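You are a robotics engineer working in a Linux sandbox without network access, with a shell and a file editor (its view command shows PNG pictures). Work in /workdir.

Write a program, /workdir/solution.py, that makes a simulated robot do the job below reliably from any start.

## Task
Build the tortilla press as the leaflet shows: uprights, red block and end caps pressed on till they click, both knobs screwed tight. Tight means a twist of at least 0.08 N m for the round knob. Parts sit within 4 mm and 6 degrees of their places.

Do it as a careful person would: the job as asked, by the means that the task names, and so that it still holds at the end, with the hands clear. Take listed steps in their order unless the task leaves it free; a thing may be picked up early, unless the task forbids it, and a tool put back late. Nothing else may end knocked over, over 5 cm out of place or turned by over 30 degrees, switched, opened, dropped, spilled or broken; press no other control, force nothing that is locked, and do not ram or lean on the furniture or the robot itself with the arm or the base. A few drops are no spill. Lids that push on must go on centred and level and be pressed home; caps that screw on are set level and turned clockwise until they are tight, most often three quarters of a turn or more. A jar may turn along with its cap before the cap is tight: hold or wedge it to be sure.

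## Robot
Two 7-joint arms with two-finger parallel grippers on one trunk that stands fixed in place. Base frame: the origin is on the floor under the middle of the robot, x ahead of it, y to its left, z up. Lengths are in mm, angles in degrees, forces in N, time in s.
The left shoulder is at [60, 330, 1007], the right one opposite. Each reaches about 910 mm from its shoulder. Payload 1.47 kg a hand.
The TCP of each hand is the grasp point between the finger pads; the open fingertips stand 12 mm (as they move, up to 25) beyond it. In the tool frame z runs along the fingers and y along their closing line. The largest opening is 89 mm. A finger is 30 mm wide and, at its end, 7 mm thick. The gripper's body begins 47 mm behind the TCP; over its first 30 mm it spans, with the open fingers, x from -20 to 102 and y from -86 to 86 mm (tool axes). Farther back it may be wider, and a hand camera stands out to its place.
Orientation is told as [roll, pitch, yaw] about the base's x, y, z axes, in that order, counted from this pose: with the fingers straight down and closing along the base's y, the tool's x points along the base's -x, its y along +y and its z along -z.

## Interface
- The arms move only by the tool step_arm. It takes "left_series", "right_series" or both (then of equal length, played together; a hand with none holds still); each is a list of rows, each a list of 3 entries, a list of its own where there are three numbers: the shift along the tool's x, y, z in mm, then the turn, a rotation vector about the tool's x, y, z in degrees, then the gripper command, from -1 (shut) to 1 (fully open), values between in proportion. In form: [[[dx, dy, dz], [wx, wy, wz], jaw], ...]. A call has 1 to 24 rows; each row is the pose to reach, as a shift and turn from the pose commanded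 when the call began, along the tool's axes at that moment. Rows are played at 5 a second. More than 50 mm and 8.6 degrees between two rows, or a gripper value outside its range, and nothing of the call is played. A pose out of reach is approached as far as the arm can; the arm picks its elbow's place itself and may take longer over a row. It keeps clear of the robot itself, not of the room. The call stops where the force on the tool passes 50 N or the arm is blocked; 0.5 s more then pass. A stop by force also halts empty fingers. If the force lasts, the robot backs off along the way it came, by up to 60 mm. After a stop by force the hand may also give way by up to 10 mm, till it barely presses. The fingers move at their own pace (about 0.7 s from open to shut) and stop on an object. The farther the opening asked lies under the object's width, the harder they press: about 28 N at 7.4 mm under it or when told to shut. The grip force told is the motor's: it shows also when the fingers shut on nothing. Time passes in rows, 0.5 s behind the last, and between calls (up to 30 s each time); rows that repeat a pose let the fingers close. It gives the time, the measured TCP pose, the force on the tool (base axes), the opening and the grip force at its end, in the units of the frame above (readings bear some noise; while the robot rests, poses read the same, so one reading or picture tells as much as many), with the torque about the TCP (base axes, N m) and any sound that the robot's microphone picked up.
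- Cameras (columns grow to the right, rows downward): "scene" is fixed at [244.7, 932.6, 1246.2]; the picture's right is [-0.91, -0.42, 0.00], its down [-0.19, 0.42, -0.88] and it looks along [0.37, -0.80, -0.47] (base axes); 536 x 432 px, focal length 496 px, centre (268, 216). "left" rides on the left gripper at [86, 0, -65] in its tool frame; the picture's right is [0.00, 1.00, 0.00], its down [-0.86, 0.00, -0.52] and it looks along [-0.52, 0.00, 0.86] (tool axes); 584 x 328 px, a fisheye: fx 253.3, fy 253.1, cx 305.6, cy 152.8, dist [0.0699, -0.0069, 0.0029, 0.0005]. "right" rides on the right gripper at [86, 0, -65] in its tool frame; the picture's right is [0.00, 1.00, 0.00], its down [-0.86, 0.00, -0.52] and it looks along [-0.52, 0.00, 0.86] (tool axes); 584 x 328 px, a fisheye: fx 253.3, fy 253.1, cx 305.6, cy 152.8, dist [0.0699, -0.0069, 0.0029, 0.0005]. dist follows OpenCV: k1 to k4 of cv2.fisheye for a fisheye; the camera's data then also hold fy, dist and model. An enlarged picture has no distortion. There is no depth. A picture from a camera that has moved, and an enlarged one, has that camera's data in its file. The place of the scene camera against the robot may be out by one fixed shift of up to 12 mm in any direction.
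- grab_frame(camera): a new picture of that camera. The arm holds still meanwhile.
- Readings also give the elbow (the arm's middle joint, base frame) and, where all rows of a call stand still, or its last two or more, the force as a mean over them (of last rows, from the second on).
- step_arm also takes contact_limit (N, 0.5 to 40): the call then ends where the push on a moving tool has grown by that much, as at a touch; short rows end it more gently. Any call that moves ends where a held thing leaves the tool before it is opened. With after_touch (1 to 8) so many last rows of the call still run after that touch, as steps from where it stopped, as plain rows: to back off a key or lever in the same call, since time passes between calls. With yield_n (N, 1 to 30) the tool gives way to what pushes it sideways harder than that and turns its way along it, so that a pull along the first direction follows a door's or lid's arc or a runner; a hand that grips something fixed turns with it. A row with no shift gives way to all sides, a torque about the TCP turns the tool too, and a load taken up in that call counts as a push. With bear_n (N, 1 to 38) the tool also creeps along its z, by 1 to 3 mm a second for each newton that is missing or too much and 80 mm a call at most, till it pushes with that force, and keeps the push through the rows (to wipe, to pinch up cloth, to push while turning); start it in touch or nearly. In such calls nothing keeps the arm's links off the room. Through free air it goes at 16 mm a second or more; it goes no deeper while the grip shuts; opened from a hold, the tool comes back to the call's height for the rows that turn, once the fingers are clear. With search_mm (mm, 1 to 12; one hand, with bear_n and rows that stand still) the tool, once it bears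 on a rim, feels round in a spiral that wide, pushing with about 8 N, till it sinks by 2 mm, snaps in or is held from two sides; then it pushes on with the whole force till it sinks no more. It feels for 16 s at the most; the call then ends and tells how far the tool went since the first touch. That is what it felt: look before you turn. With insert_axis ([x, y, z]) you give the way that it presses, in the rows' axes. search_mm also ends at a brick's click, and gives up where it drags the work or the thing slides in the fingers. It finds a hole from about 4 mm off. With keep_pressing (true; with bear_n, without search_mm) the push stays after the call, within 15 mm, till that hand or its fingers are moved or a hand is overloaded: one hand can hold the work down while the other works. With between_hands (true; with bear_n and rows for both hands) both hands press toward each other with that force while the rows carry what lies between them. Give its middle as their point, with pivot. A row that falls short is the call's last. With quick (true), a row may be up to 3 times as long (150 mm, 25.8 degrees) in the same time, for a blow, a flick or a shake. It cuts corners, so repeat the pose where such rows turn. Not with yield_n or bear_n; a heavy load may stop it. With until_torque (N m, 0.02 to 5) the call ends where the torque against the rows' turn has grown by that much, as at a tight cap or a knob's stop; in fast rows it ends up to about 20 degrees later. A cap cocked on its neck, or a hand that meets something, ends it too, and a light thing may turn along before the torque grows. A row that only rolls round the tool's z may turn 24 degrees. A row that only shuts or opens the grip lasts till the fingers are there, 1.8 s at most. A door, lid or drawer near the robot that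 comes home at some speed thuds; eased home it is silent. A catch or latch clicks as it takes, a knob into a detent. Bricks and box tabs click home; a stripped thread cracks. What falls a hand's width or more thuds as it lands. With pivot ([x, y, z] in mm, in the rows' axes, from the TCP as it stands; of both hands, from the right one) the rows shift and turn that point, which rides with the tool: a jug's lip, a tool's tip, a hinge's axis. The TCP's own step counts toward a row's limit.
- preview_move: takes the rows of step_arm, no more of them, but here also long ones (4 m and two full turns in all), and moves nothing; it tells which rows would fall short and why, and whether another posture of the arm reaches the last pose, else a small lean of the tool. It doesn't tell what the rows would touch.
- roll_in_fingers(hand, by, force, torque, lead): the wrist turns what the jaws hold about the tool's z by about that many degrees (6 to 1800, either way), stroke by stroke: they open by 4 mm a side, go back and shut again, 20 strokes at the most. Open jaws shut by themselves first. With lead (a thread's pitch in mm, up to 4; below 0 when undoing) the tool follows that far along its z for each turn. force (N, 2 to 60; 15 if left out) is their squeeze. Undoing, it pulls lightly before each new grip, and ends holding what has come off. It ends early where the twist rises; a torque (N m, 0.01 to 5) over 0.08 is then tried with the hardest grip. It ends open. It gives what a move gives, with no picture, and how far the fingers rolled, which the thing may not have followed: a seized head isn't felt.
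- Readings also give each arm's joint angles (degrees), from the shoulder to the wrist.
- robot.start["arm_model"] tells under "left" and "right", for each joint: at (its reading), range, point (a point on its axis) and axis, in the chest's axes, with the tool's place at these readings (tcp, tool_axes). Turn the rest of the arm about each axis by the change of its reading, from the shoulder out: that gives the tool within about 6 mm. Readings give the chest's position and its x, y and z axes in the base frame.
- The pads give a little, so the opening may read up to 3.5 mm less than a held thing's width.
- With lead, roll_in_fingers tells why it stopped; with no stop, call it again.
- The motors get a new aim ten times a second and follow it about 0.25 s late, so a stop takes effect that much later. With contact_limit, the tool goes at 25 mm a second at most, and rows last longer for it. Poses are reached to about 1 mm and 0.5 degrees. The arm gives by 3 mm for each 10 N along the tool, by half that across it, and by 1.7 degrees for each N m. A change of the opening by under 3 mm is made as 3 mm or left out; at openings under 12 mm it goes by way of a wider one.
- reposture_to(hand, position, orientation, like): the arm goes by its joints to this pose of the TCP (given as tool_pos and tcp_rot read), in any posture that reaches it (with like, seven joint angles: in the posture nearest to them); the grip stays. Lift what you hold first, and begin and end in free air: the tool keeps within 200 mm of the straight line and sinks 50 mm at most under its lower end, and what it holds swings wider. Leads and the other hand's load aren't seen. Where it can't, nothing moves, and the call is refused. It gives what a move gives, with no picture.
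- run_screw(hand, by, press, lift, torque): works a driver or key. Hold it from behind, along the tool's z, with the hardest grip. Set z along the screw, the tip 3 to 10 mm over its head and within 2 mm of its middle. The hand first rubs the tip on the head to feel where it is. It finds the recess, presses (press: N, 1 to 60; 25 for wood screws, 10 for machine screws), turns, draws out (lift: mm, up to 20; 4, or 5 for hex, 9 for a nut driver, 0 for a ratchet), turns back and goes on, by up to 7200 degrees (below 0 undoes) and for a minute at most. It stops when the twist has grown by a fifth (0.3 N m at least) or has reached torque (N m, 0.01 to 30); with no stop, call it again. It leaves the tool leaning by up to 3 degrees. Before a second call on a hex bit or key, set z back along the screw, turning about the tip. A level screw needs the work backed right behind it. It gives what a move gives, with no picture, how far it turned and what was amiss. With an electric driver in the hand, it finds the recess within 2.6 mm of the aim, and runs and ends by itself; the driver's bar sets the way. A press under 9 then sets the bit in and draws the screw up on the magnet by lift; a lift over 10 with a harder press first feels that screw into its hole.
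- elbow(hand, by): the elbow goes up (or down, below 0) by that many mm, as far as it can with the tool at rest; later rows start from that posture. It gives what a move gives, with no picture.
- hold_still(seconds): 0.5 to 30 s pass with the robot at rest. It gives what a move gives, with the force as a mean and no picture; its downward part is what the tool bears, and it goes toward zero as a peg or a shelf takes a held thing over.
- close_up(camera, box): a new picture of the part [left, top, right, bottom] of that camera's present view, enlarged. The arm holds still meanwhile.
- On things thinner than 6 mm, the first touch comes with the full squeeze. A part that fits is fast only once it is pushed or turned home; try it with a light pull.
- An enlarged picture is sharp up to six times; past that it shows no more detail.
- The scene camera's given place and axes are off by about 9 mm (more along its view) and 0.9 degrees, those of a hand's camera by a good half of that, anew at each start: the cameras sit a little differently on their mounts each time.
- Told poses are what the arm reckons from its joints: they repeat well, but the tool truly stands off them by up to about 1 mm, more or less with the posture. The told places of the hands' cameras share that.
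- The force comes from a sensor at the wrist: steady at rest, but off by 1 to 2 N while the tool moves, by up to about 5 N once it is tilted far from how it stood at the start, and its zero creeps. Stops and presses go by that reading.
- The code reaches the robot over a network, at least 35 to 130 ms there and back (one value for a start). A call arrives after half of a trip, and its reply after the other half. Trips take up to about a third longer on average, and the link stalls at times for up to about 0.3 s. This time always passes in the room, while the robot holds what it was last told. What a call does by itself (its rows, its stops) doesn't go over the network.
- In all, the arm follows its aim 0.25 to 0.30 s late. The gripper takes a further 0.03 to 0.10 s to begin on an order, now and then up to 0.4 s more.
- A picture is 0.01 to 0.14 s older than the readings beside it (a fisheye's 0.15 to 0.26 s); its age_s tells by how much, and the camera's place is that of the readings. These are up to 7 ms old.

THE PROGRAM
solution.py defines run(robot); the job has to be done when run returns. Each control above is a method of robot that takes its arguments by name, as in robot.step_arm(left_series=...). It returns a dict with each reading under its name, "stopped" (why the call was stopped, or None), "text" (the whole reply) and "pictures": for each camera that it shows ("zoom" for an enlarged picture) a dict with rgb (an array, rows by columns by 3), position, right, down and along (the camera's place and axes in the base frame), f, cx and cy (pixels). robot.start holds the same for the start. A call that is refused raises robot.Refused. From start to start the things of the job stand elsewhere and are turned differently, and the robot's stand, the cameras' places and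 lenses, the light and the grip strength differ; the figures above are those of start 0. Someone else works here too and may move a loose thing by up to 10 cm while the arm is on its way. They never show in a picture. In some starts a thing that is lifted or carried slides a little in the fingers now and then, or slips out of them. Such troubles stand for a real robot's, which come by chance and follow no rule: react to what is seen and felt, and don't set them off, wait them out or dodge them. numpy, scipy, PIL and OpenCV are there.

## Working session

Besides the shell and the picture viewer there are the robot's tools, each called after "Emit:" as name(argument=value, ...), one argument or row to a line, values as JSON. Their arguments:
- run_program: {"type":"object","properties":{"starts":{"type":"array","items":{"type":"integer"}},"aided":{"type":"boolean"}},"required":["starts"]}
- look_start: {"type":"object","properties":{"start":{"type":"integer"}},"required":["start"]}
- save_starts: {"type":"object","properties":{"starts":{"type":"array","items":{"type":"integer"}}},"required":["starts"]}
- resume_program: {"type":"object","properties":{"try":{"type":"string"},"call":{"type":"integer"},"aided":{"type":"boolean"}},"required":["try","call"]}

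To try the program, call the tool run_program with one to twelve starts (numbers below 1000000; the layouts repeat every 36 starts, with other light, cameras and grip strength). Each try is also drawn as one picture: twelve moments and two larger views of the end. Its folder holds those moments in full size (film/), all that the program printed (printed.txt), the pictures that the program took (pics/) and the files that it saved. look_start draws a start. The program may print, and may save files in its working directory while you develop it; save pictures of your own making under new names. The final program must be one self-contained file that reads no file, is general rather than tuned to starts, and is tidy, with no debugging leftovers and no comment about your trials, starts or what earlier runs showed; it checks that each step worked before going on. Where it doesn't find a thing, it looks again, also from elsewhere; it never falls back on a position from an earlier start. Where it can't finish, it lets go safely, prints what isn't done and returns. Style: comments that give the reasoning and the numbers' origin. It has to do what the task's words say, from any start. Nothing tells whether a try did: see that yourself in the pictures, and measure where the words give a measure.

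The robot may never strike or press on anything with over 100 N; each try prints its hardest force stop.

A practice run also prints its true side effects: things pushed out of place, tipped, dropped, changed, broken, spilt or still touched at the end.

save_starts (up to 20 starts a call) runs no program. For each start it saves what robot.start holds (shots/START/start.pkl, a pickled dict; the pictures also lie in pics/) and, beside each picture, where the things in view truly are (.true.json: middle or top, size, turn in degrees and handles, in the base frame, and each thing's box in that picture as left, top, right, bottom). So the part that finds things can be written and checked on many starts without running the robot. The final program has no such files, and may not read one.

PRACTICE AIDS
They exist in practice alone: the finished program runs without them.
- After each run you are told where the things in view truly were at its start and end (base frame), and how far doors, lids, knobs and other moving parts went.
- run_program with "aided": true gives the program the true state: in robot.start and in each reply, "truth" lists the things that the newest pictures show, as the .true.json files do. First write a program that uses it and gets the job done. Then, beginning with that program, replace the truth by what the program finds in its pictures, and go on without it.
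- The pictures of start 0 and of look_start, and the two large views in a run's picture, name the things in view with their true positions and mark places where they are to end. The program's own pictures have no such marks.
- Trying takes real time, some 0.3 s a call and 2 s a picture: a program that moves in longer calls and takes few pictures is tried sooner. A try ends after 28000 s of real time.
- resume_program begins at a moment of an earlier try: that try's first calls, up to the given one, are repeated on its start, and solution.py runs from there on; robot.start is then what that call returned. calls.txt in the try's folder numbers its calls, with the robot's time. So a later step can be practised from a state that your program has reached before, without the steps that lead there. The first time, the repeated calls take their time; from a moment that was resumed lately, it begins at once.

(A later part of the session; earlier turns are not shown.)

Emit:
run_program(
  starts=[62,73,106,94,90,78,60,61],
)

```text
start 62: the program ran to its end; ended at 2703 s after 1522 calls; force stops 0; side effects: none; picture: runs/042_start62/film.png
truly, at the start (base frame, mm): press base middle [596.0, 14.0, 757.0], turned -117.0 degrees; press plate middle [763.0, 427.0, 769.0], turned -141.0 degrees; press lever middle [709.0, -463.0, 768.0], turned 46.0 degrees; long pin middle [630.0, -253.0, 760.0], turned -90.0 degrees; short pin middle [624.0, -307.0, 760.0], turned -90.0 degrees; short cheek middle [566.0, 479.0, 749.0], turned -97.0 degrees; short cheek middle [482.0, 330.0, 759.0], turned 178.0 degrees; tall post middle [796.0, -297.0, 756.0], turned 173.0 degrees; tall post middle [750.0, -189.0, 755.0], turned 58.0 degrees; pressure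 block middle [730.0, 248.0, 769.0], turned 0.0 degrees; red end cap middle [505.0, -253.0, 760.0], turned -90.0 degrees; red end cap middle [506.0, -307.0, 760.0], turned -90.0 degrees; round knob middle [569.0, 246.0, 766.0], turned 23.0 degrees; round knob middle [467.0, 387.0, 757.0], turned -94.0 degrees; press plate board middle [640.0, 335.0, 750.0], turned -90.0 degrees; cork rest middle [730.0, 248.0, 758.0], turned -90.0 degrees
truly, at the end (base frame, mm): press base middle [557.0, -17.0, 757.0], turned -91.0 degrees; press plate middle [558.0, 5.0, 793.0], turned -91.0 degrees; press lever middle [558.0, -10.0, 851.0], turned -91.0 degrees; long pin middle [556.0, 87.0, 800.0], turned -91.0 degrees; short pin middle [552.0, -123.0, 845.0], turned -91.0 degrees; short cheek middle [591.0, 87.0, 786.0], turned 89.0 degrees; short cheek middle [527.0, 88.0, 786.0], turned 89.0 degrees; tall post middle [530.0, -122.0, 808.0], turned 89.0 degrees; tall post middle [580.0, -123.0, 808.0], turned 89.0 degrees; pressure block middle [557.0, -2.0, 816.0], turned -91.0 degrees; red end cap middle [609.0, 86.0, 800.0], turned -91.0 degrees; red end cap middle [598.0, -124.0, 845.0], turned -91.0 degrees; round knob middle [503.0, -61.0, 806.0], turned 119.0 degrees; round knob middle [560.0, 99.0, 874.0], turned 149.0 degrees; press lever board middle [622.0, -341.0, 750.0], turned -90.0 degrees; press plate board middle [640.0, 335.0, 750.0], turned -90.0 degrees
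The press is built.

start 73: the program ran to its end; ended at 3085 s after 1741 calls; force stops 0; side effects: none; picture: runs/042_start73/film.png
truly, at the start (base frame, mm): press base middle [544.0, -99.0, 757.0], turned 149.0 degrees; press plate middle [561.0, 305.0, 769.0], turned 113.0 degrees; press lever middle [568.0, -499.0, 768.0], turned 1.0 degrees; long pin middle [544.0, -351.0, 760.0], turned -89.0 degrees; short pin middle [538.0, -405.0, 760.0], turned -89.0 degrees; short cheek middle [419.0, 362.0, 757.0], turned -94.0 degrees; short cheek middle [381.0, 301.0, 759.0], turned -173.0 degrees; tall post middle [699.0, -324.0, 759.0], turned 24.0 degrees; tall post middle [717.0, -400.0, 796.0], turned -100.0 degrees; pressure block middle [630.0, 148.0, 769.0], turned 0.0 degrees; red end cap middle [419.0, -354.0, 760.0], turned -89.0 degrees; red end cap middle [420.0, -408.0, 760.0], turned -89.0 degrees; round knob middle [403.0, 178.0, 766.0], turned -68.0 degrees; round knob middle [753.0, 151.0, 756.0], turned -76.0 degrees; press plate board middle [540.0, 235.0, 750.0], turned -90.0 degrees; cork rest middle [630.0, 148.0, 758.0], turned -90.0 degrees
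truly, at the end (base frame, mm): press base middle [547.0, -73.0, 757.0], turned -94.0 degrees; press plate middle [549.0, -49.0, 793.0], turned -95.0 degrees; press lever middle [548.0, -64.0, 851.0], turned -94.0 degrees; long pin middle [553.0, 33.0, 800.0], turned -95.0 degrees; short pin middle [537.0, -177.0, 845.0], turned -93.0 degrees; short cheek middle [587.0, 30.0, 786.0], turned 86.0 degrees; short cheek middle [523.0, 34.0, 786.0], turned 86.0 degrees; tall post middle [515.0, -176.0, 808.0], turned 86.0 degrees; tall post middle [565.0, -179.0, 808.0], turned -94.0 degrees; pressure block middle [549.0, -56.0, 816.0], turned 85.0 degrees; red end cap middle [606.0, 28.0, 800.0], turned -95.0 degrees; red end cap middle [583.0, -179.0, 845.0], turned -93.0 degrees; round knob middle [491.0, -112.0, 806.0], turned 99.0 degrees; round knob middle [555.0, 45.0, 874.0], turned 123.0 degrees; press lever board middle [537.0, -440.0, 750.0], turned -89.0 degrees; press plate board middle [540.0, 235.0, 750.0], turned -90.0 degrees
solution.py:2567: UserWarning: Gimbal lock detected. Setting third angle to zero since it is not possible to uniquely determine all angles.
  arm = holding[0] if holding else self.take(shape, Goal(press @ seat, press[:3, :3] @ way, lean_limit, tip))
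the plate's knob: the left arm cannot keep to its line
the plate's knob: the knob does not go onto its stud
the plate's knob: the knob does not go onto its stud
The press is built.

start 106: the program ran to its end; ended at 3226 s after 1819 calls; force stops 0; side effects: none; picture: runs/042_start106/film.png
truly, at the start (base frame, mm): press base middle [700.0, -62.0, 757.0], turned 117.0 degrees; press plate middle [793.0, 290.0, 769.0], turned -100.0 degrees; press lever middle [716.0, -582.0, 766.0], turned 46.0 degrees; long pin middle [699.0, -347.0, 760.0], turned -90.0 degrees; short pin middle [692.0, -401.0, 760.0], turned -90.0 degrees; short cheek middle [589.0, 175.0, 759.0], turned -94.0 degrees; short cheek middle [514.0, 237.0, 755.0], turned 0.0 degrees; tall post middle [848.0, -271.0, 755.0], turned 5.0 degrees; tall post middle [776.0, -348.0, 759.0], turned 166.0 degrees; pressure block middle [780.0, 148.0, 769.0], turned 0.0 degrees; red end cap middle [574.0, -347.0, 760.0], turned -90.0 degrees; red end cap middle [574.0, -401.0, 760.0], turned -90.0 degrees; round knob middle [637.0, 210.0, 766.0], turned -145.0 degrees; round knob middle [556.0, 370.0, 756.0], turned -36.0 degrees; press plate board middle [690.0, 235.0, 750.0], turned -90.0 degrees; press lever board middle [690.0, -435.0, 750.0], turned -90.0 degrees
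truly, at the end (base frame, mm): press base middle [616.0, -74.0, 757.0], turned -93.0 degrees; press plate middle [615.0, -52.0, 793.0], turned -94.0 degrees; press lever middle [618.0, -65.0, 851.0], turned -93.0 degrees; long pin middle [619.0, 31.0, 800.0], turned -93.0 degrees; short pin middle [609.0, -178.0, 845.0], turned -93.0 degrees; short cheek middle [653.0, 30.0, 786.0], turned 87.0 degrees; short cheek middle [589.0, 33.0, 786.0], turned 87.0 degrees; tall post middle [586.0, -177.0, 808.0], turned 87.0 degrees; tall post middle [636.0, -180.0, 808.0], turned 87.0 degrees; pressure block middle [615.0, -59.0, 816.0], turned -94.0 degrees; red end cap middle [655.0, -180.0, 845.0], turned -93.0 degrees; red end cap middle [671.0, 28.0, 800.0], turned -93.0 degrees; round knob middle [558.0, -115.0, 806.0], turned 101.0 degrees; round knob middle [624.0, 44.0, 874.0], turned 16.0 degrees; cork rest middle [780.0, 148.0, 758.0], turned -90.0 degrees; press leaflet middle [1023.0, -55.0, 873.0], turned -83.0 degrees
the plate: the plate does not go between the uprights
the short pin: the left hand cannot get there to push
the plate's knob: the knob does not go onto its stud
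the lever's knob: the knob does not go onto its stud
the lever's knob: the press is not where it was
setting plate and lever straight: the lever is not where it was put
setting plate and lever straight: the lever is not where it was put
setting plate and lever straight: the lever is not where it was put
setting plate and lever straight: the lever is not where it was put
setting plate and lever straight: the lever is not where it was put
setting plate and lever straight: the lever is not where it was put
setting plate and lever straight: the lever is not where it was put
setting plate and lever straight: the lever is not where it was put
setting plate and lever straight: the lever is not where it was put

start 94: the program ran to its end; ended at 6616 s after 4368 calls; force stops 0; side effects: none; picture: runs/042_start94/film.png
truly, at the start (base frame, mm): press base middle [576.0, -122.0, 757.0], turned 162.0 degrees; press plate middle [626.0, 318.0, 769.0], turned -158.0 degrees; press lever middle [528.0, -568.0, 768.0], turned -68.0 degrees; long pin middle [590.0, -350.0, 760.0], turned -87.0 degrees; short pin middle [585.0, -404.0, 760.0], turned -87.0 degrees; short cheek middle [462.0, 364.0, 757.0], turned 108.0 degrees; short cheek middle [433.0, 198.0, 759.0], turned -175.0 degrees; tall post middle [793.0, -423.0, 755.0], turned 49.0 degrees; tall post middle [736.0, -471.0, 759.0], turned -77.0 degrees; pressure block middle [761.0, 165.0, 756.0], turned -157.0 degrees; red end cap middle [465.0, -355.0, 760.0], turned -87.0 degrees; red end cap middle [468.0, -409.0, 760.0], turned -87.0 degrees; round knob middle [564.0, 156.0, 766.0], turned -161.0 degrees; round knob middle [439.0, 141.0, 766.0], turned 174.0 degrees; press plate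 board middle [590.0, 235.0, 750.0], turned -90.0 degrees; press lever board middle [585.0, -438.0, 750.0], turned -87.0 degrees
truly, at the end (base frame, mm): press base middle [563.0, -74.0, 757.0], turned -111.0 degrees; press plate middle [572.0, -53.0, 793.0], turned -110.0 degrees; press lever middle [561.0, -64.0, 851.0], turned -108.0 degrees; long pin middle [597.0, 25.0, 800.0], turned -111.0 degrees; short pin middle [524.0, -170.0, 845.0], turned -111.0 degrees; short cheek middle [630.0, 14.0, 786.0], turned 70.0 degrees; short cheek middle [570.0, 36.0, 786.0], turned 69.0 degrees; tall post middle [503.0, -163.0, 808.0], turned 70.0 degrees; tall post middle [549.0, -181.0, 808.0], turned 69.0 degrees; pressure block middle [569.0, -61.0, 816.0], turned 70.0 degrees; red end cap middle [647.0, 6.0, 800.0], turned -111.0 degrees; red end cap middle [567.0, -186.0, 845.0], turned -111.0 degrees; round knob middle [499.0, -99.0, 806.0], turned -48.0 degrees; round knob middle [595.0, 40.0, 878.0], turned -74.0 degrees; press lever board middle [585.0, -438.0, 750.0], turned -87.0 degrees; press plate board middle [590.0, 235.0, 750.0], turned -90.0 degrees
the plate's knob: the left arm cannot keep to its line
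the plate's knob: the knob does not go onto its stud
the lever's knob: the knob does not go onto its stud
the lever's knob: the knob does not get tight
the lever's knob: a knob cannot be made out
the lever's knob: a knob is nowhere to be seen
the lever's knob: a knob is nowhere to be seen
the lever's knob: a knob is nowhere to be seen
the lever's knob: a knob is nowhere to be seen
the lever's knob: a knob cannot be made out
the lever's knob: a knob is nowhere to be seen
Not done: the lever's knob, setting plate and lever straight

start 90: the program ran to its end; ended at 3233 s after 1761 calls; force stops 0; side effects: none; picture: runs/042_start90/film.png
truly, at the start (base frame, mm): press base middle [624.0, -6.0, 757.0], turned -92.0 degrees; press plate middle [681.0, 417.0, 769.0], turned -66.0 degrees; press lever middle [593.0, -431.0, 768.0], turned -12.0 degrees; long pin middle [641.0, -245.0, 760.0], turned -85.0 degrees; short pin middle [639.0, -300.0, 760.0], turned -85.0 degrees; short cheek middle [555.0, 380.0, 759.0], turned 165.0 degrees; short cheek middle [476.0, 405.0, 759.0], turned 176.0 degrees; tall post middle [837.0, -363.0, 754.0], turned -162.0 degrees; tall post middle [859.0, -290.0, 749.0], turned -156.0 degrees; pressure block middle [799.0, 243.0, 766.0], turned -97.0 degrees; red end cap middle [517.0, -256.0, 760.0], turned -85.0 degrees; red end cap middle [521.0, -310.0, 760.0], turned -85.0 degrees; round knob middle [514.0, 297.0, 766.0], turned -88.0 degrees; round knob middle [638.0, 245.0, 766.0], turned 46.0 degrees; press lever board middle [640.0, -334.0, 750.0], turned -85.0 degrees; press plate board middle [640.0, 335.0, 750.0], turned -90.0 degrees
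truly, at the end (base frame, mm): press base middle [572.0, -17.0, 757.0], turned -86.0 degrees; press plate middle [571.0, 5.0, 793.0], turned -86.0 degrees; press lever middle [571.0, -11.0, 851.0], turned -85.0 degrees; long pin middle [562.0, 87.0, 800.0], turned -86.0 degrees; short pin middle [577.0, -123.0, 845.0], turned -86.0 degrees; short cheek middle [596.0, 90.0, 786.0], turned 94.0 degrees; short cheek middle [533.0, 85.0, 786.0], turned 94.0 degrees; tall post middle [604.0, -120.0, 808.0], turned 94.0 degrees; tall post middle [554.0, -124.0, 808.0], turned 94.0 degrees; pressure block middle [572.0, -3.0, 816.0], turned -87.0 degrees; red end cap middle [615.0, 90.0, 800.0], turned -86.0 degrees; red end cap middle [623.0, -120.0, 845.0], turned -86.0 degrees; round knob middle [562.0, 98.0, 874.0], turned -49.0 degrees; round knob middle [523.0, -66.0, 806.0], turned 167.0 degrees; press lever board middle [636.0, -334.0, 750.0], turned -84.0 degrees; press plate board middle [640.0, 335.0, 750.0], turned -90.0 degrees
the long pin's cap: the right arm cannot get to its place
the long pin's cap: the right hand finds no way to its place
the long pin's cap: the right hand finds no way to its place
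the plate's knob: the knob does not go onto its stud
the plate's knob: the knob does not go onto its stud
the lever's knob: the knob does not go onto its stud
The press is built.

start 78: the program ran to its end; ended at 2513 s after 1354 calls; force stops 0; side effects: none; picture: runs/042_start78/film.png
truly, at the start (base frame, mm): press base middle [508.0, -137.0, 757.0], turned -84.0 degrees; press plate middle [691.0, 267.0, 769.0], turned -180.0 degrees; press lever middle [577.0, -642.0, 766.0], turned -91.0 degrees; long pin middle [549.0, -397.0, 760.0], turned -90.0 degrees; short pin middle [542.0, -451.0, 760.0], turned -90.0 degrees; short cheek middle [460.0, 328.0, 755.0], turned 161.0 degrees; short cheek middle [544.0, 207.0, 759.0], turned -172.0 degrees; tall post middle [709.0, -317.0, 752.0], turned -118.0 degrees; tall post middle [765.0, -476.0, 749.0], turned -14.0 degrees; pressure block middle [630.0, 98.0, 769.0], turned 0.0 degrees; red end cap middle [424.0, -397.0, 760.0], turned -90.0 degrees; red end cap middle [424.0, -451.0, 760.0], turned -90.0 degrees; round knob middle [380.0, 176.0, 766.0], turned -37.0 degrees; round knob middle [520.0, 97.0, 766.0], turned 90.0 degrees; press plate board middle [540.0, 185.0, 750.0], turned -90.0 degrees; cork rest middle [630.0, 98.0, 758.0], turned -90.0 degrees
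truly, at the end (base frame, mm): press base middle [527.0, -118.0, 757.0], turned -96.0 degrees; press plate middle [530.0, -95.0, 793.0], turned -96.0 degrees; press lever middle [527.0, -113.0, 851.0], turned -96.0 degrees; long pin middle [536.0, -13.0, 800.0], turned -97.0 degrees; short pin middle [513.0, -223.0, 845.0], turned -96.0 degrees; short cheek middle [507.0, -11.0, 786.0], turned 84.0 degrees; short cheek middle [570.0, -18.0, 786.0], turned 83.0 degrees; tall post middle [540.0, -226.0, 808.0], turned 84.0 degrees; tall post middle [490.0, -220.0, 808.0], turned 84.0 degrees; pressure block middle [529.0, -102.0, 816.0], turned -97.0 degrees; red end cap middle [589.0, -19.0, 800.0], turned -97.0 degrees; red end cap middle [558.0, -229.0, 845.0], turned -96.0 degrees; round knob middle [539.0, -4.0, 874.0], turned 28.0 degrees; round knob middle [470.0, -156.0, 806.0], turned 27.0 degrees; press lever board middle [539.0, -485.0, 750.0], turned -90.0 degrees; press plate board middle [540.0, 185.0, 750.0], turned -90.0 degrees
the plate's knob: the knob does not go onto its stud
the lever's knob: the knob does not go onto its stud
The press is built.

start 60: the program ran to its end; ended at 2717 s after 1507 calls; force stops 0; side effects: none; picture: runs/042_start60/film.png
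truly, at the start (base frame, mm): press base middle [598.0, -85.0, 757.0], turned 47.0 degrees; press plate middle [702.0, 288.0, 769.0], turned -89.0 degrees; press lever middle [611.0, -582.0, 766.0], turned 25.0 degrees; long pin middle [599.0, -347.0, 760.0], turned -90.0 degrees; short pin middle [592.0, -401.0, 760.0], turned -90.0 degrees; short cheek middle [421.0, 149.0, 758.0], turned -81.0 degrees; short cheek middle [424.0, 368.0, 756.0], turned -164.0 degrees; tall post middle [821.0, -386.0, 758.0], turned 117.0 degrees; tall post middle [770.0, -328.0, 755.0], turned -170.0 degrees; pressure block middle [680.0, 148.0, 769.0], turned 0.0 degrees; red end cap middle [474.0, -347.0, 760.0], turned -90.0 degrees; red end cap middle [474.0, -401.0, 760.0], turned -90.0 degrees; round knob middle [515.0, 307.0, 766.0], turned 99.0 degrees; round knob middle [574.0, 208.0, 766.0], turned -171.0 degrees; press plate board middle [590.0, 235.0, 750.0], turned -90.0 degrees; cork rest middle [680.0, 148.0, 758.0], turned -90.0 degrees
truly, at the end (base frame, mm): press base middle [570.0, -77.0, 757.0], turned -87.0 degrees; press plate middle [569.0, -56.0, 793.0], turned -88.0 degrees; press lever middle [571.0, -71.0, 851.0], turned -87.0 degrees; long pin middle [563.0, 27.0, 800.0], turned -87.0 degrees; short pin middle [573.0, -183.0, 845.0], turned -87.0 degrees; short cheek middle [533.0, 27.0, 786.0], turned 93.0 degrees; short cheek middle [597.0, 30.0, 786.0], turned 93.0 degrees; tall post middle [600.0, -180.0, 808.0], turned 93.0 degrees; tall post middle [551.0, -183.0, 808.0], turned 93.0 degrees; pressure block middle [569.0, -63.0, 816.0], turned -88.0 degrees; red end cap middle [619.0, -180.0, 845.0], turned -87.0 degrees; red end cap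 middle [616.0, 30.0, 800.0], turned -87.0 degrees; round knob middle [565.0, 38.0, 874.0], turned 146.0 degrees; round knob middle [518.0, -125.0, 806.0], turned 85.0 degrees; press lever board middle [589.0, -435.0, 750.0], turned -90.0 degrees; press plate board middle [590.0, 235.0, 750.0], turned -90.0 degrees
the plate: the plate does not go between the uprights
the plate: the press is not where it was
the plate's knob: the knob does not go onto its stud
the lever's knob: the knob does not go onto its stud
The press is built.

start 61: the program ran to its end; ended at 2392 s after 1350 calls; force stops 0; side effects: none; picture: runs/042_start61/film.png
truly, at the start (base frame, mm): press base middle [666.0, -42.0, 757.0], turned -103.0 degrees; press plate middle [732.0, 315.0, 769.0], turned 0.0 degrees; press lever middle [617.0, -514.0, 767.0], turned 23.0 degrees; long pin middle [699.0, -297.0, 760.0], turned -90.0 degrees; short pin middle [692.0, -351.0, 760.0], turned -90.0 degrees; short cheek middle [516.0, 320.0, 756.0], turned -3.0 degrees; short cheek middle [630.0, 198.0, 759.0], turned 104.0 degrees; tall post middle [866.0, -443.0, 757.0], turned 78.0 degrees; tall post middle [853.0, -397.0, 806.0], turned 5.0 degrees; pressure block middle [865.0, 284.0, 756.0], turned 92.0 degrees; red end cap middle [574.0, -297.0, 760.0], turned -90.0 degrees; red end cap middle [574.0, -351.0, 760.0], turned -90.0 degrees; round knob middle [529.0, 397.0, 766.0], turned -151.0 degrees; round knob middle [578.0, 428.0, 756.0], turned 177.0 degrees; press plate board middle [690.0, 285.0, 750.0], turned -90.0 degrees; cork rest middle [780.0, 198.0, 758.0], turned -90.0 degrees
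truly, at the end (base frame, mm): press base middle [609.0, -21.0, 757.0], turned -90.0 degrees; press plate middle [610.0, 3.0, 793.0], turned -91.0 degrees; press lever middle [610.0, -15.0, 851.0], turned -90.0 degrees; long pin middle [607.0, 85.0, 800.0], turned -90.0 degrees; short pin middle [606.0, -127.0, 845.0], turned -90.0 degrees; short cheek middle [578.0, 84.0, 786.0], turned 90.0 degrees; short cheek middle [642.0, 84.0, 786.0], turned 89.0 degrees; tall post middle [584.0, -126.0, 808.0], turned 90.0 degrees; tall post middle [634.0, -126.0, 808.0], turned 90.0 degrees; pressure block middle [609.0, -5.0, 816.0], turned 92.0 degrees; red end cap middle [652.0, -127.0, 845.0], turned -90.0 degrees; red end cap middle [660.0, 85.0, 800.0], turned -90.0 degrees; round knob middle [555.0, -64.0, 806.0], turned -128.0 degrees; round knob middle [609.0, 94.0, 874.0], turned -161.0 degrees; press lever board middle [690.0, -385.0, 750.0], turned -90.0 degrees
the plate's knob: the knob does not go onto its stud
the lever's knob: the knob does not go onto its stud
The press is built.
```

```bash
cd /workdir; cp dev/final_040.py solution.py; sq() { sed 's/np.float64//g; s/\([0-9]\.[0-9][0-9]\)[0-9]*/\1/g; s/  */ /g'; }; for s in 62 73 106 94 90 78 60 61; do echo "== $s"; awk '/plan knob/{p=1} p' runs/042_start$s/log.txt | grep "INJECT\|CHECK\|FORCED\|TROUBLE\|^ *knob [0-9]\|plan knob\|feel in\|advance -4" | grep -v "nowhere\|was put" | sq | sed 's/stopped in row.*measured one/STOP/; s/advance -4 \(\[[^]]*\]\).*/adv \1/' | cut -c1-110 | tr '\n' ';' ; echo; done
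```

```text
== 62
plan knob left 1012.86 [460.5 391.5 778.7][164.3 11.1 86.4] 48.00 [646.6 322.7 759.6][73 0 -150];plan knob left 2.23 [569.9 248.6 787.7][-179.4 -13.5 -114.7] 46.00 True;INJECT 2.50; adv [0.4 -0.4 3]; knob 0.67 [0.3 0.2 1.1 0 0 0];plan knob left 3.92 [620.4 351.4 783.8][-174.1 -41.3 -58.5] 46.00 True;TROUBLE the knob slipped out of the fingers;plan knob left 5.45 [630.8 330.6 788.7][158.9 39.8 107.8] 46.00 True;INJECT 2.50; adv [-0.2 0.2 0]; knob 0.88 [-0.9 -2.7 1.8 -0.1 0.1 0]; knob 0.72 [-1.1 -0.1 -4 0 0 0];
== 73
plan knob left 2.22 [404.3 180.9 788][-179.9 -12.5 -130.9] 46.00 True;INJECT 2.50;TROUBLE the plate's knob the left arm cannot keep to its line;INJECT 4.00; feel in {} None [-0.5 -1 6.3 -0.2 -0.4 -0.2] [-1.1 3.1 8.1]; feel in {'search_mm': 3} None [-0.7 -2 2.6 -0.9 -0.5 -0.4] [3.2 -2.7 7.5];CHECK False [-6.1 1.7 9.5][-4.3 -6.8 -76.2] 29.00;TROUBLE the plate's knob the knob does not go onto its stud;INJECT 0; feel in {} None [-0.3 0.1 5.6 -0.3 -2.3 0.1] [-0.4 2.6 9.1]; feel in {'search_mm': 3} STOP [-0.5 -0.7 0 -0.9 -2.1 0] [-0.9 -0.5 1.1];CHECK False [-2.1 -13.8 -0.5][-5.7 -9.6 -59.2] 29.00;TROUBLE the plate's knob the knob does not go onto its stud;plan knob left 1.92 [529.8 345.2 788.1][-179.6 -2.8 49.2] 46.00 True;INJECT 0; adv [-0.1 -0.3 0.9]; knob 0.88 [-0.5 -1 1.6 0 -0.1 0];plan knob left 17.30 [731 147.2 779.8][179.1 -45.2 13.9] 34.00 [496.1 129.5 765.3][90 0 150];FORCED 30;plan knob left 4.12 [513.9 160.9 782.4][176 -44.6 -117] 46.00 True;INJECT 2.50; adv [1.3 -0.2 1.2]; knob 0.87 [-1.3 -2.5 1.4 -0.1 0 0]; knob 0.78 [-1 0.4 -3.8 0 0 0];
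== 106
plan knob left 2.28 [638.1 205.7 792.1][179.7 -14.1 99.7] 46.00 True;INJECT 2.50;TROUBLE the plate's knob the knob does not go onto its stud;INJECT 2.50; feel in {} None [1 -1.1 5.7 -0.3 -0.3 0.1] [-2.3 3.5 7.7]; feel in {'search_mm': 3} None [-3.4 -0.9 0.7 -0.5 -0.8 -0.3] [-5.7 0.8 8.2];CHECK True [-0.4 -1.3 7.1][0.8 0.1 0.3] 29.60; knob 0.79 [-1 0.1 2.6 0 -0.2 0];plan knob left 2.26 [556.7 375.1 782.4][-179.8 -14.7 -98.4] 46.00 True;INJECT 2.50;TROUBLE the lever's knob the knob does not go onto its stud;INJECT 4.00; adv [-0.8 -0.4 4.1]; feel in {} None [0.6 1.1 4 -0.2 -0.1 -0.3] [-1.7 2.2 8]; feel in {'search_mm': 3} None [-0.8 -0.7 2.2 -0.6 -0.7 -1.3] [3.4 -0.4 6.8];TROUBLE the lever's knob the press is not where it was;INJECT 0; feel in {} None [0 -0.7 0.9 -0.1 -0.3 0] [-2.3 1.6 5.6];CHECK True [2.2 0 8.3][-1.8 -0.2 150.7] 29.20; knob 0.90 [0.9 -0.3 1.5 0 0 0];
== 94
plan knob left 2.22 [565.5 158.3 787.3][-179.8 -13.5 -129.4] 46.00 True;INJECT 2.50;TROUBLE the plate's knob the left arm cannot keep to its line;INJECT 2.50; adv [-0.4 0.2 3]; feel in {} None [1.2 -0.5 3.1 0.3 -0.1 0.1] [-2.1 2 8.5]; feel in {'search_mm': 3} STOP [3.3 0.7 -2.2 -0.1 -0.6 -2] [0.6 -1.1 -0.4];CHECK False [-6.5 -2.9 -0.4][12.4 -4.3 175.9] 29.60;TROUBLE the plate's knob the knob does not go onto its stud;INJECT 0; feel in {} None [0.9 -0.3 8 -0.5 -2.6 0.3] [-1.2 2.1 9.4]; feel in {'search_mm': 3} STOP [0.5 1.2 0.7 -1.4 -2.4 -2.3] [0.7 -1.3 0.2];CHECK True [0.2 -0.1 6.2][0.7 1.3 -167] 29.60; knob 0.90 [0 -0.7 3 0.1 -0.1 0];plan knob left 1.77 [437.8 141.6 788.1][-179 0.1 -84.3] 46.00 True;INJECT 2.50;TROUBLE the lever's knob the knob does not go onto its stud;INJECT 3.00; adv [0.6 0.1 4.3]; feel in {} None [0.6 -0.8 4.2 0.1 -0.3 -0.1] [-2.5 0.8 7.7]; feel in {'search_mm': 3} STOP [1 -1.4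 -0.8 -0.3 0.1 -0.1] [-0.4 -1.1 0.8];CHECK True [0.4 -0.7 6.2][0.6 2 -89.7] 29.60; knob 0.87 [-0.3 -1.6 2.7 0 0.1 0];TROUBLE the lever's knob the knob does not get tight;TROUBLE the lever's knob a knob cannot be made out;TROUBLE the lever's knob a knob cannot be made out;
== 90
plan knob left 2.05 [637.4 245.2 788.4][179.8 -0.6 47.3] 46.00 True;INJECT 2.50; adv [-0.3 0.2 4.7];TROUBLE the plate's knob the knob does not go onto its stud;INJECT 3.00; feel in {} None [-0.1 -0.1 1.1 -0.1 0.2 0.3] [-1 1.7 5.2];CHECK False [2.4 3.6 9.4][10.3 -3.4 -1.2] 29.70;TROUBLE the plate's knob the knob does not go onto its stud;INJECT 0; adv [-0.4 -0.4 2.8]; knob 0.55 [-1.1 0.6 2.1 0 0 0];plan knob left 1.94 [514.1 297.1 788][179 0.1 -86.6] 46.00 True;INJECT 2.50; adv [0.3 0.3 4.3];TROUBLE the lever's knob the knob does not go onto its stud;INJECT 3.00; feel in {} None [0.7 -0.6 4.6 0 0.1 0] [-0.8 0.7 7.2]; feel in {'search_mm': 3} STOP [-0.7 -4.5 -0.5 0.2 0.2 0] [1.1 0.3 2.2];CHECK True [0.6 -0.5 6.2][-1 -1.8 104.6] 29.70; knob 0.86 [1.1 -2.8 3.1 -0.1 0 0]; knob 0.76 [-1.4 -0.3 -4.9 0 0 0]; knob 0.87 [-0.5 -1.5 -4.5 0 0 0];
== 78
plan knob right 2.22 [519.5 96.9 787.1][179.6 -0.6 35.4] 46.00 True;INJECT 2.50;TROUBLE the plate's knob the knob does not go onto its stud;INJECT 3.00; feel in {} None [0.6 0.2 5.5 -0.2 0 0.1] [-4.1 -1.5 10]; feel in {'search_mm': 3} None [-1.1 4.6 -0.9 -0.8 -0.4 -0.6] [-4.2 -2.6 8.5];CHECK True [3.2 1.2 5.2][0 0.3 30.2] 29.50; knob 0.84 [-0.1 -0.6 1.8 0 -0.1 0];plan knob left 2.14 [382.8 176.4 787.1][-179.5 12.8 10] 46.00 True;INJECT 2.50;TROUBLE the lever's knob the knob does not go onto its stud;INJECT 3.00; feel in {} None [0.7 -0.2 4.6 -0.1 0 0.2] [-1.6 1.1 7.3]; feel in {'search_mm': 3} STOP [2.4 -3.3 -0.7 -0.2 -1.2 0] [0.2 -0.7 1.7];CHECK True [0.4 -0.8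 6.3][-1.7 -0.7 166.5] 29.50; knob 0.83 [0.1 -0.2 2.8 -0.1 0 0]; knob 0.85 [0.3 -0.8 -4.3 -0.1 0 0]; knob 0.84 [-1.6 0.3 -4.1 -0.1 0 0];
== 60
plan knob left 2.25 [574.4 204 787.7][179.3 -13.4 94.4] 46.00 True;INJECT 2.50; adv [0.8 1 4.1];TROUBLE the plate's knob the knob does not go onto its stud;INJECT 3.50; feel in {} None [1.7 -0.4 5.3 -0.2 -0.2 0.1] [-3.3 2.3 9]; feel in {'search_mm': 3} STOP [3.6 2.5 0 -0.7 -0.3 -0.6] [-0.5 -1 -0.2];CHECK True [-1 1.1 5.7][-0.2 0.4 29.9] 29.70; knob 0.69 [0.6 1.4 1.9 0 -0.1 0];plan knob left 1.79 [515.2 306.5 787.5][179.2 -1.4 -14.5] 46.00 True;INJECT 2.50;TROUBLE the lever's knob the knob does not go onto its stud;INJECT 2.50; feel in {} None [0.9 -0.4 4.5 0.1 -0.3 0] [-1.8 0.8 7]; feel in {'search_mm': 3} STOP [0.1 -2.7 -1.6 0.3 -0.3 0.1] [-1 -0.5 1];CHECK True [0.5 -0.7 6.1][-1.4 -1.2 150] 29.70; knob 0.87 [0.6 -0.2 4.2 -0.2 0.1 0]; knob 0.88 [-0.9 -2.1 -2.4 -0.1 0.1 0];
== 61
plan knob left 2.26 [525.9 398.8 786.6][-177.8 -15.3 -39.7] 46.00 True;INJECT 2.50;TROUBLE the plate's knob the knob does not go onto its stud;INJECT 3.50; feel in {} None [0.9 0.6 5.8 -0.2 0 0.2] [-3.7 3 8.8]; feel in {'search_mm': 3} STOP [2.3 5.3 0.2 -0.9 -0.4 -0.3] [-0.6 -0.6 0.7];CHECK True [-0.6 0.4 7][-1.2 -0.1 88.8] 29.70; knob 0.75 [0.1 -0.6 2.5 0 0 0];plan knob left 1.91 [577.4 427.9 777][178.3 -1.6 83.5] 46.00 True;INJECT 2.50;TROUBLE the lever's knob the knob does not go onto its stud;INJECT 2.50; feel in {} None [-0.1 0.3 0.1 0.2 0.1 -0.3] [-1.1 2 2.2];CHECK True [0.8 -0.6 6.2][0.4 -1.8 89.7] 29.70; knob 0.88 [0.1 -0.1 0.4 0 0 0];
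```

```bash
cd /workdir; sq() { sed 's/np.float64//g; s/\([0-9]\.[0-9][0-9]\)[0-9]*/\1/g; s/  */ /g'; }; f=runs/042_start106; grep -n "measure\|  press\|was put\|not where\|find press" $f/log.txt | tail -48 | sq | cut -c1-130; ls $f | grep "measure\|screw\|compare_knob" | sort -t_ -k2 -n | tail -22 | tr '\n' ' '
```

```text
661: press [0.3 -0.4 0.9 0.1 -0.3 0] 0.77 1
662: press [0.1 0.3 -0.1 0 0.1 0] 0.77 1
663: measure plate 0.75 [0.3 -2.6 2.5][0.1 -0.2 -1.1] 0.70
664: measure lever 0.78 [-0.3 -7 0.6][-2.6 0 3.7] 0.70
705: press [0 0 -0.7 0 0.1 0.1] 0.69 1
706: measure plate 0.74 [0.4 -2.5 2.2][0.1 -0.2 -1.2] 0.70
707: measure lever 0.33 [0 -1.5 1.4][-2.7 0.9 2.3] 0.70
708:TROUBLE setting plate and lever straight the lever is not where it was put
709: press [0.4 -0.3 0.6 0.1 -0.2 -0.1] 0.70 1
710: press [0 0.3 0.2 0 0 0] 0.71 1
711: measure plate 0.74 [0.3 -2.4 2.3][0.2 -0.1 -1.2] 0.70
712: measure lever 0.33 [-0.8 -1.6 1.9][-2.6 1 2.3] 0.70
713:TROUBLE setting plate and lever straight the lever is not where it was put
714: press [0.3 -0.3 0.2 0 -0.1 0] 0.72 1
715: press [-0.2 0.5 0 -0.1 0 0] 0.70 1
716: measure plate 0.73 [0.4 -2.4 2.3][0.1 0 -1.2] 0.69
717: measure lever 0.33 [-0.3 -1.3 1.5][-2.6 0.9 2.3] 0.69
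718:TROUBLE setting plate and lever straight the lever is not where it was put
719: press [0.6 -0.6 0.1 0 -0.1 0] 0.71 1
720: press [-0.2 0.4 -0.2 0 0 0] 0.70 1
721: measure plate 0.73 [0.4 -2.4 2.4][0.1 0 -1.2] 0.69
722: measure lever 0.33 [-0.5 -1.3 0.4][-2.5 0.3 2.3] 0.69
723:TROUBLE setting plate and lever straight the lever is not where it was put
724: press [0.4 -0.4 0.3 0 -0.1 0] 0.72 1
725: press [0.1 0.3 -0.1 0 0 0] 0.71 1
726: measure plate 0.73 [0.3 -2.4 2.4][0.1 -0.1 -1.2] 0.71
727: measure lever 0.33 [-0.4 -1.7 2][-2.5 1.1 2.5] 0.71
728:TROUBLE setting plate and lever straight the lever is not where it was put
729: press [0 -0.1 0.3 0 -0.1 0] 0.72 1
730: press [0.1 0.3 0.2 0 0.1 0] 0.72 1
731: measure plate 0.73 [0.3 -2.4 2.3][0.1 0 -1.2] 0.70
732: measure lever 0.33 [-0.7 -1.8 2][-2.7 1.1 2.5] 0.70
733:TROUBLE setting plate and lever straight the lever is not where it was put
734: press [0.2 -0.4 0 0 -0.1 0] 0.72 1
735: press [-0.1 0.5 -0.3 -0.1 -0.1 0] 0.70 1
736: measure plate 0.74 [0.4 -2.5 2.3][0.1 0 -1.2] 0.69
737: measure lever 0.33 [-0.1 -1.6 0.8][-2.6 0.6 2.5] 0.69
738:TROUBLE setting plate and lever straight the lever is not where it was put
739: press [0.3 -0.4 0.3 0 -0.1 0] 0.71 1
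740: press [0 0.3 0.3 0 0 0] 0.70 1
741: measure plate 0.73 [0.4 -2.4 2.3][0.1 -0.1 -1.2] 0.69
742: measure lever 0.33 [-0.4 -1.6 1.4][-2.5 0.8 2.4] 0.69
743:TROUBLE setting plate and lever straight the lever is not where it was put
744: press [0.2 -0.6 0.2 0 -0.1 0] 0.72 1
745: press [0 0.6 -0.4 0 0 0] 0.70 1
746: measure plate 0.74 [0.4 -2.4 2.4][0.1 0 -1.2] 0.70
747: measure lever 0.33 [-0.5 -1.5 1.6][-2.7 0.9 2.4] 0.70
748:TROUBLE setting plate and lever straight the lever is not where it was put
ov_1626_compare_knob.jpg ov_1631_compare_knob.jpg ov_1636_compare_knob.jpg ov_1647_compare_knob.jpg ov_1658_screw.jpg ov_1706_measure.jpg ov_1711_measure.jpg ov_1720_measure.jpg ov_1725_measure.jpg ov_1734_measure.jpg ov_1739_measure.jpg ov_1748_measure.jpg ov_1753_measure.jpg ov_1762_measure.jpg ov_1767_measure.jpg ov_1776_measure.jpg ov_1781_measure.jpg ov_1790_measure.jpg ov_1795_measure.jpg ov_1804_measure.jpg ov_1809_measure.jpg ov_1818_measure.jpg 
```

```bash
cd /workdir; ls; ls runs | tail -12; wc -l src/*.py solution.py
```

```text
dev
pics
runs
shots
solution.py
src
start0
041_start54
041_start58
041_start62
041_start70
042_start106
042_start60
042_start61
042_start62
042_start73
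042_start78
042_start90
042_start94
   100 src/a_geom.py
   125 src/b_shape.py
   251 src/c_parts.py
   233 src/d_vision.py
   265 src/e_arm.py
   196 src/f_bench.py
   310 src/g_plan.py
   289 src/h_find.py
   678 src/i_hands.py
    99 src/j_base.py
   285 src/k_job.py
  2749 solution.py
  5580 total
```

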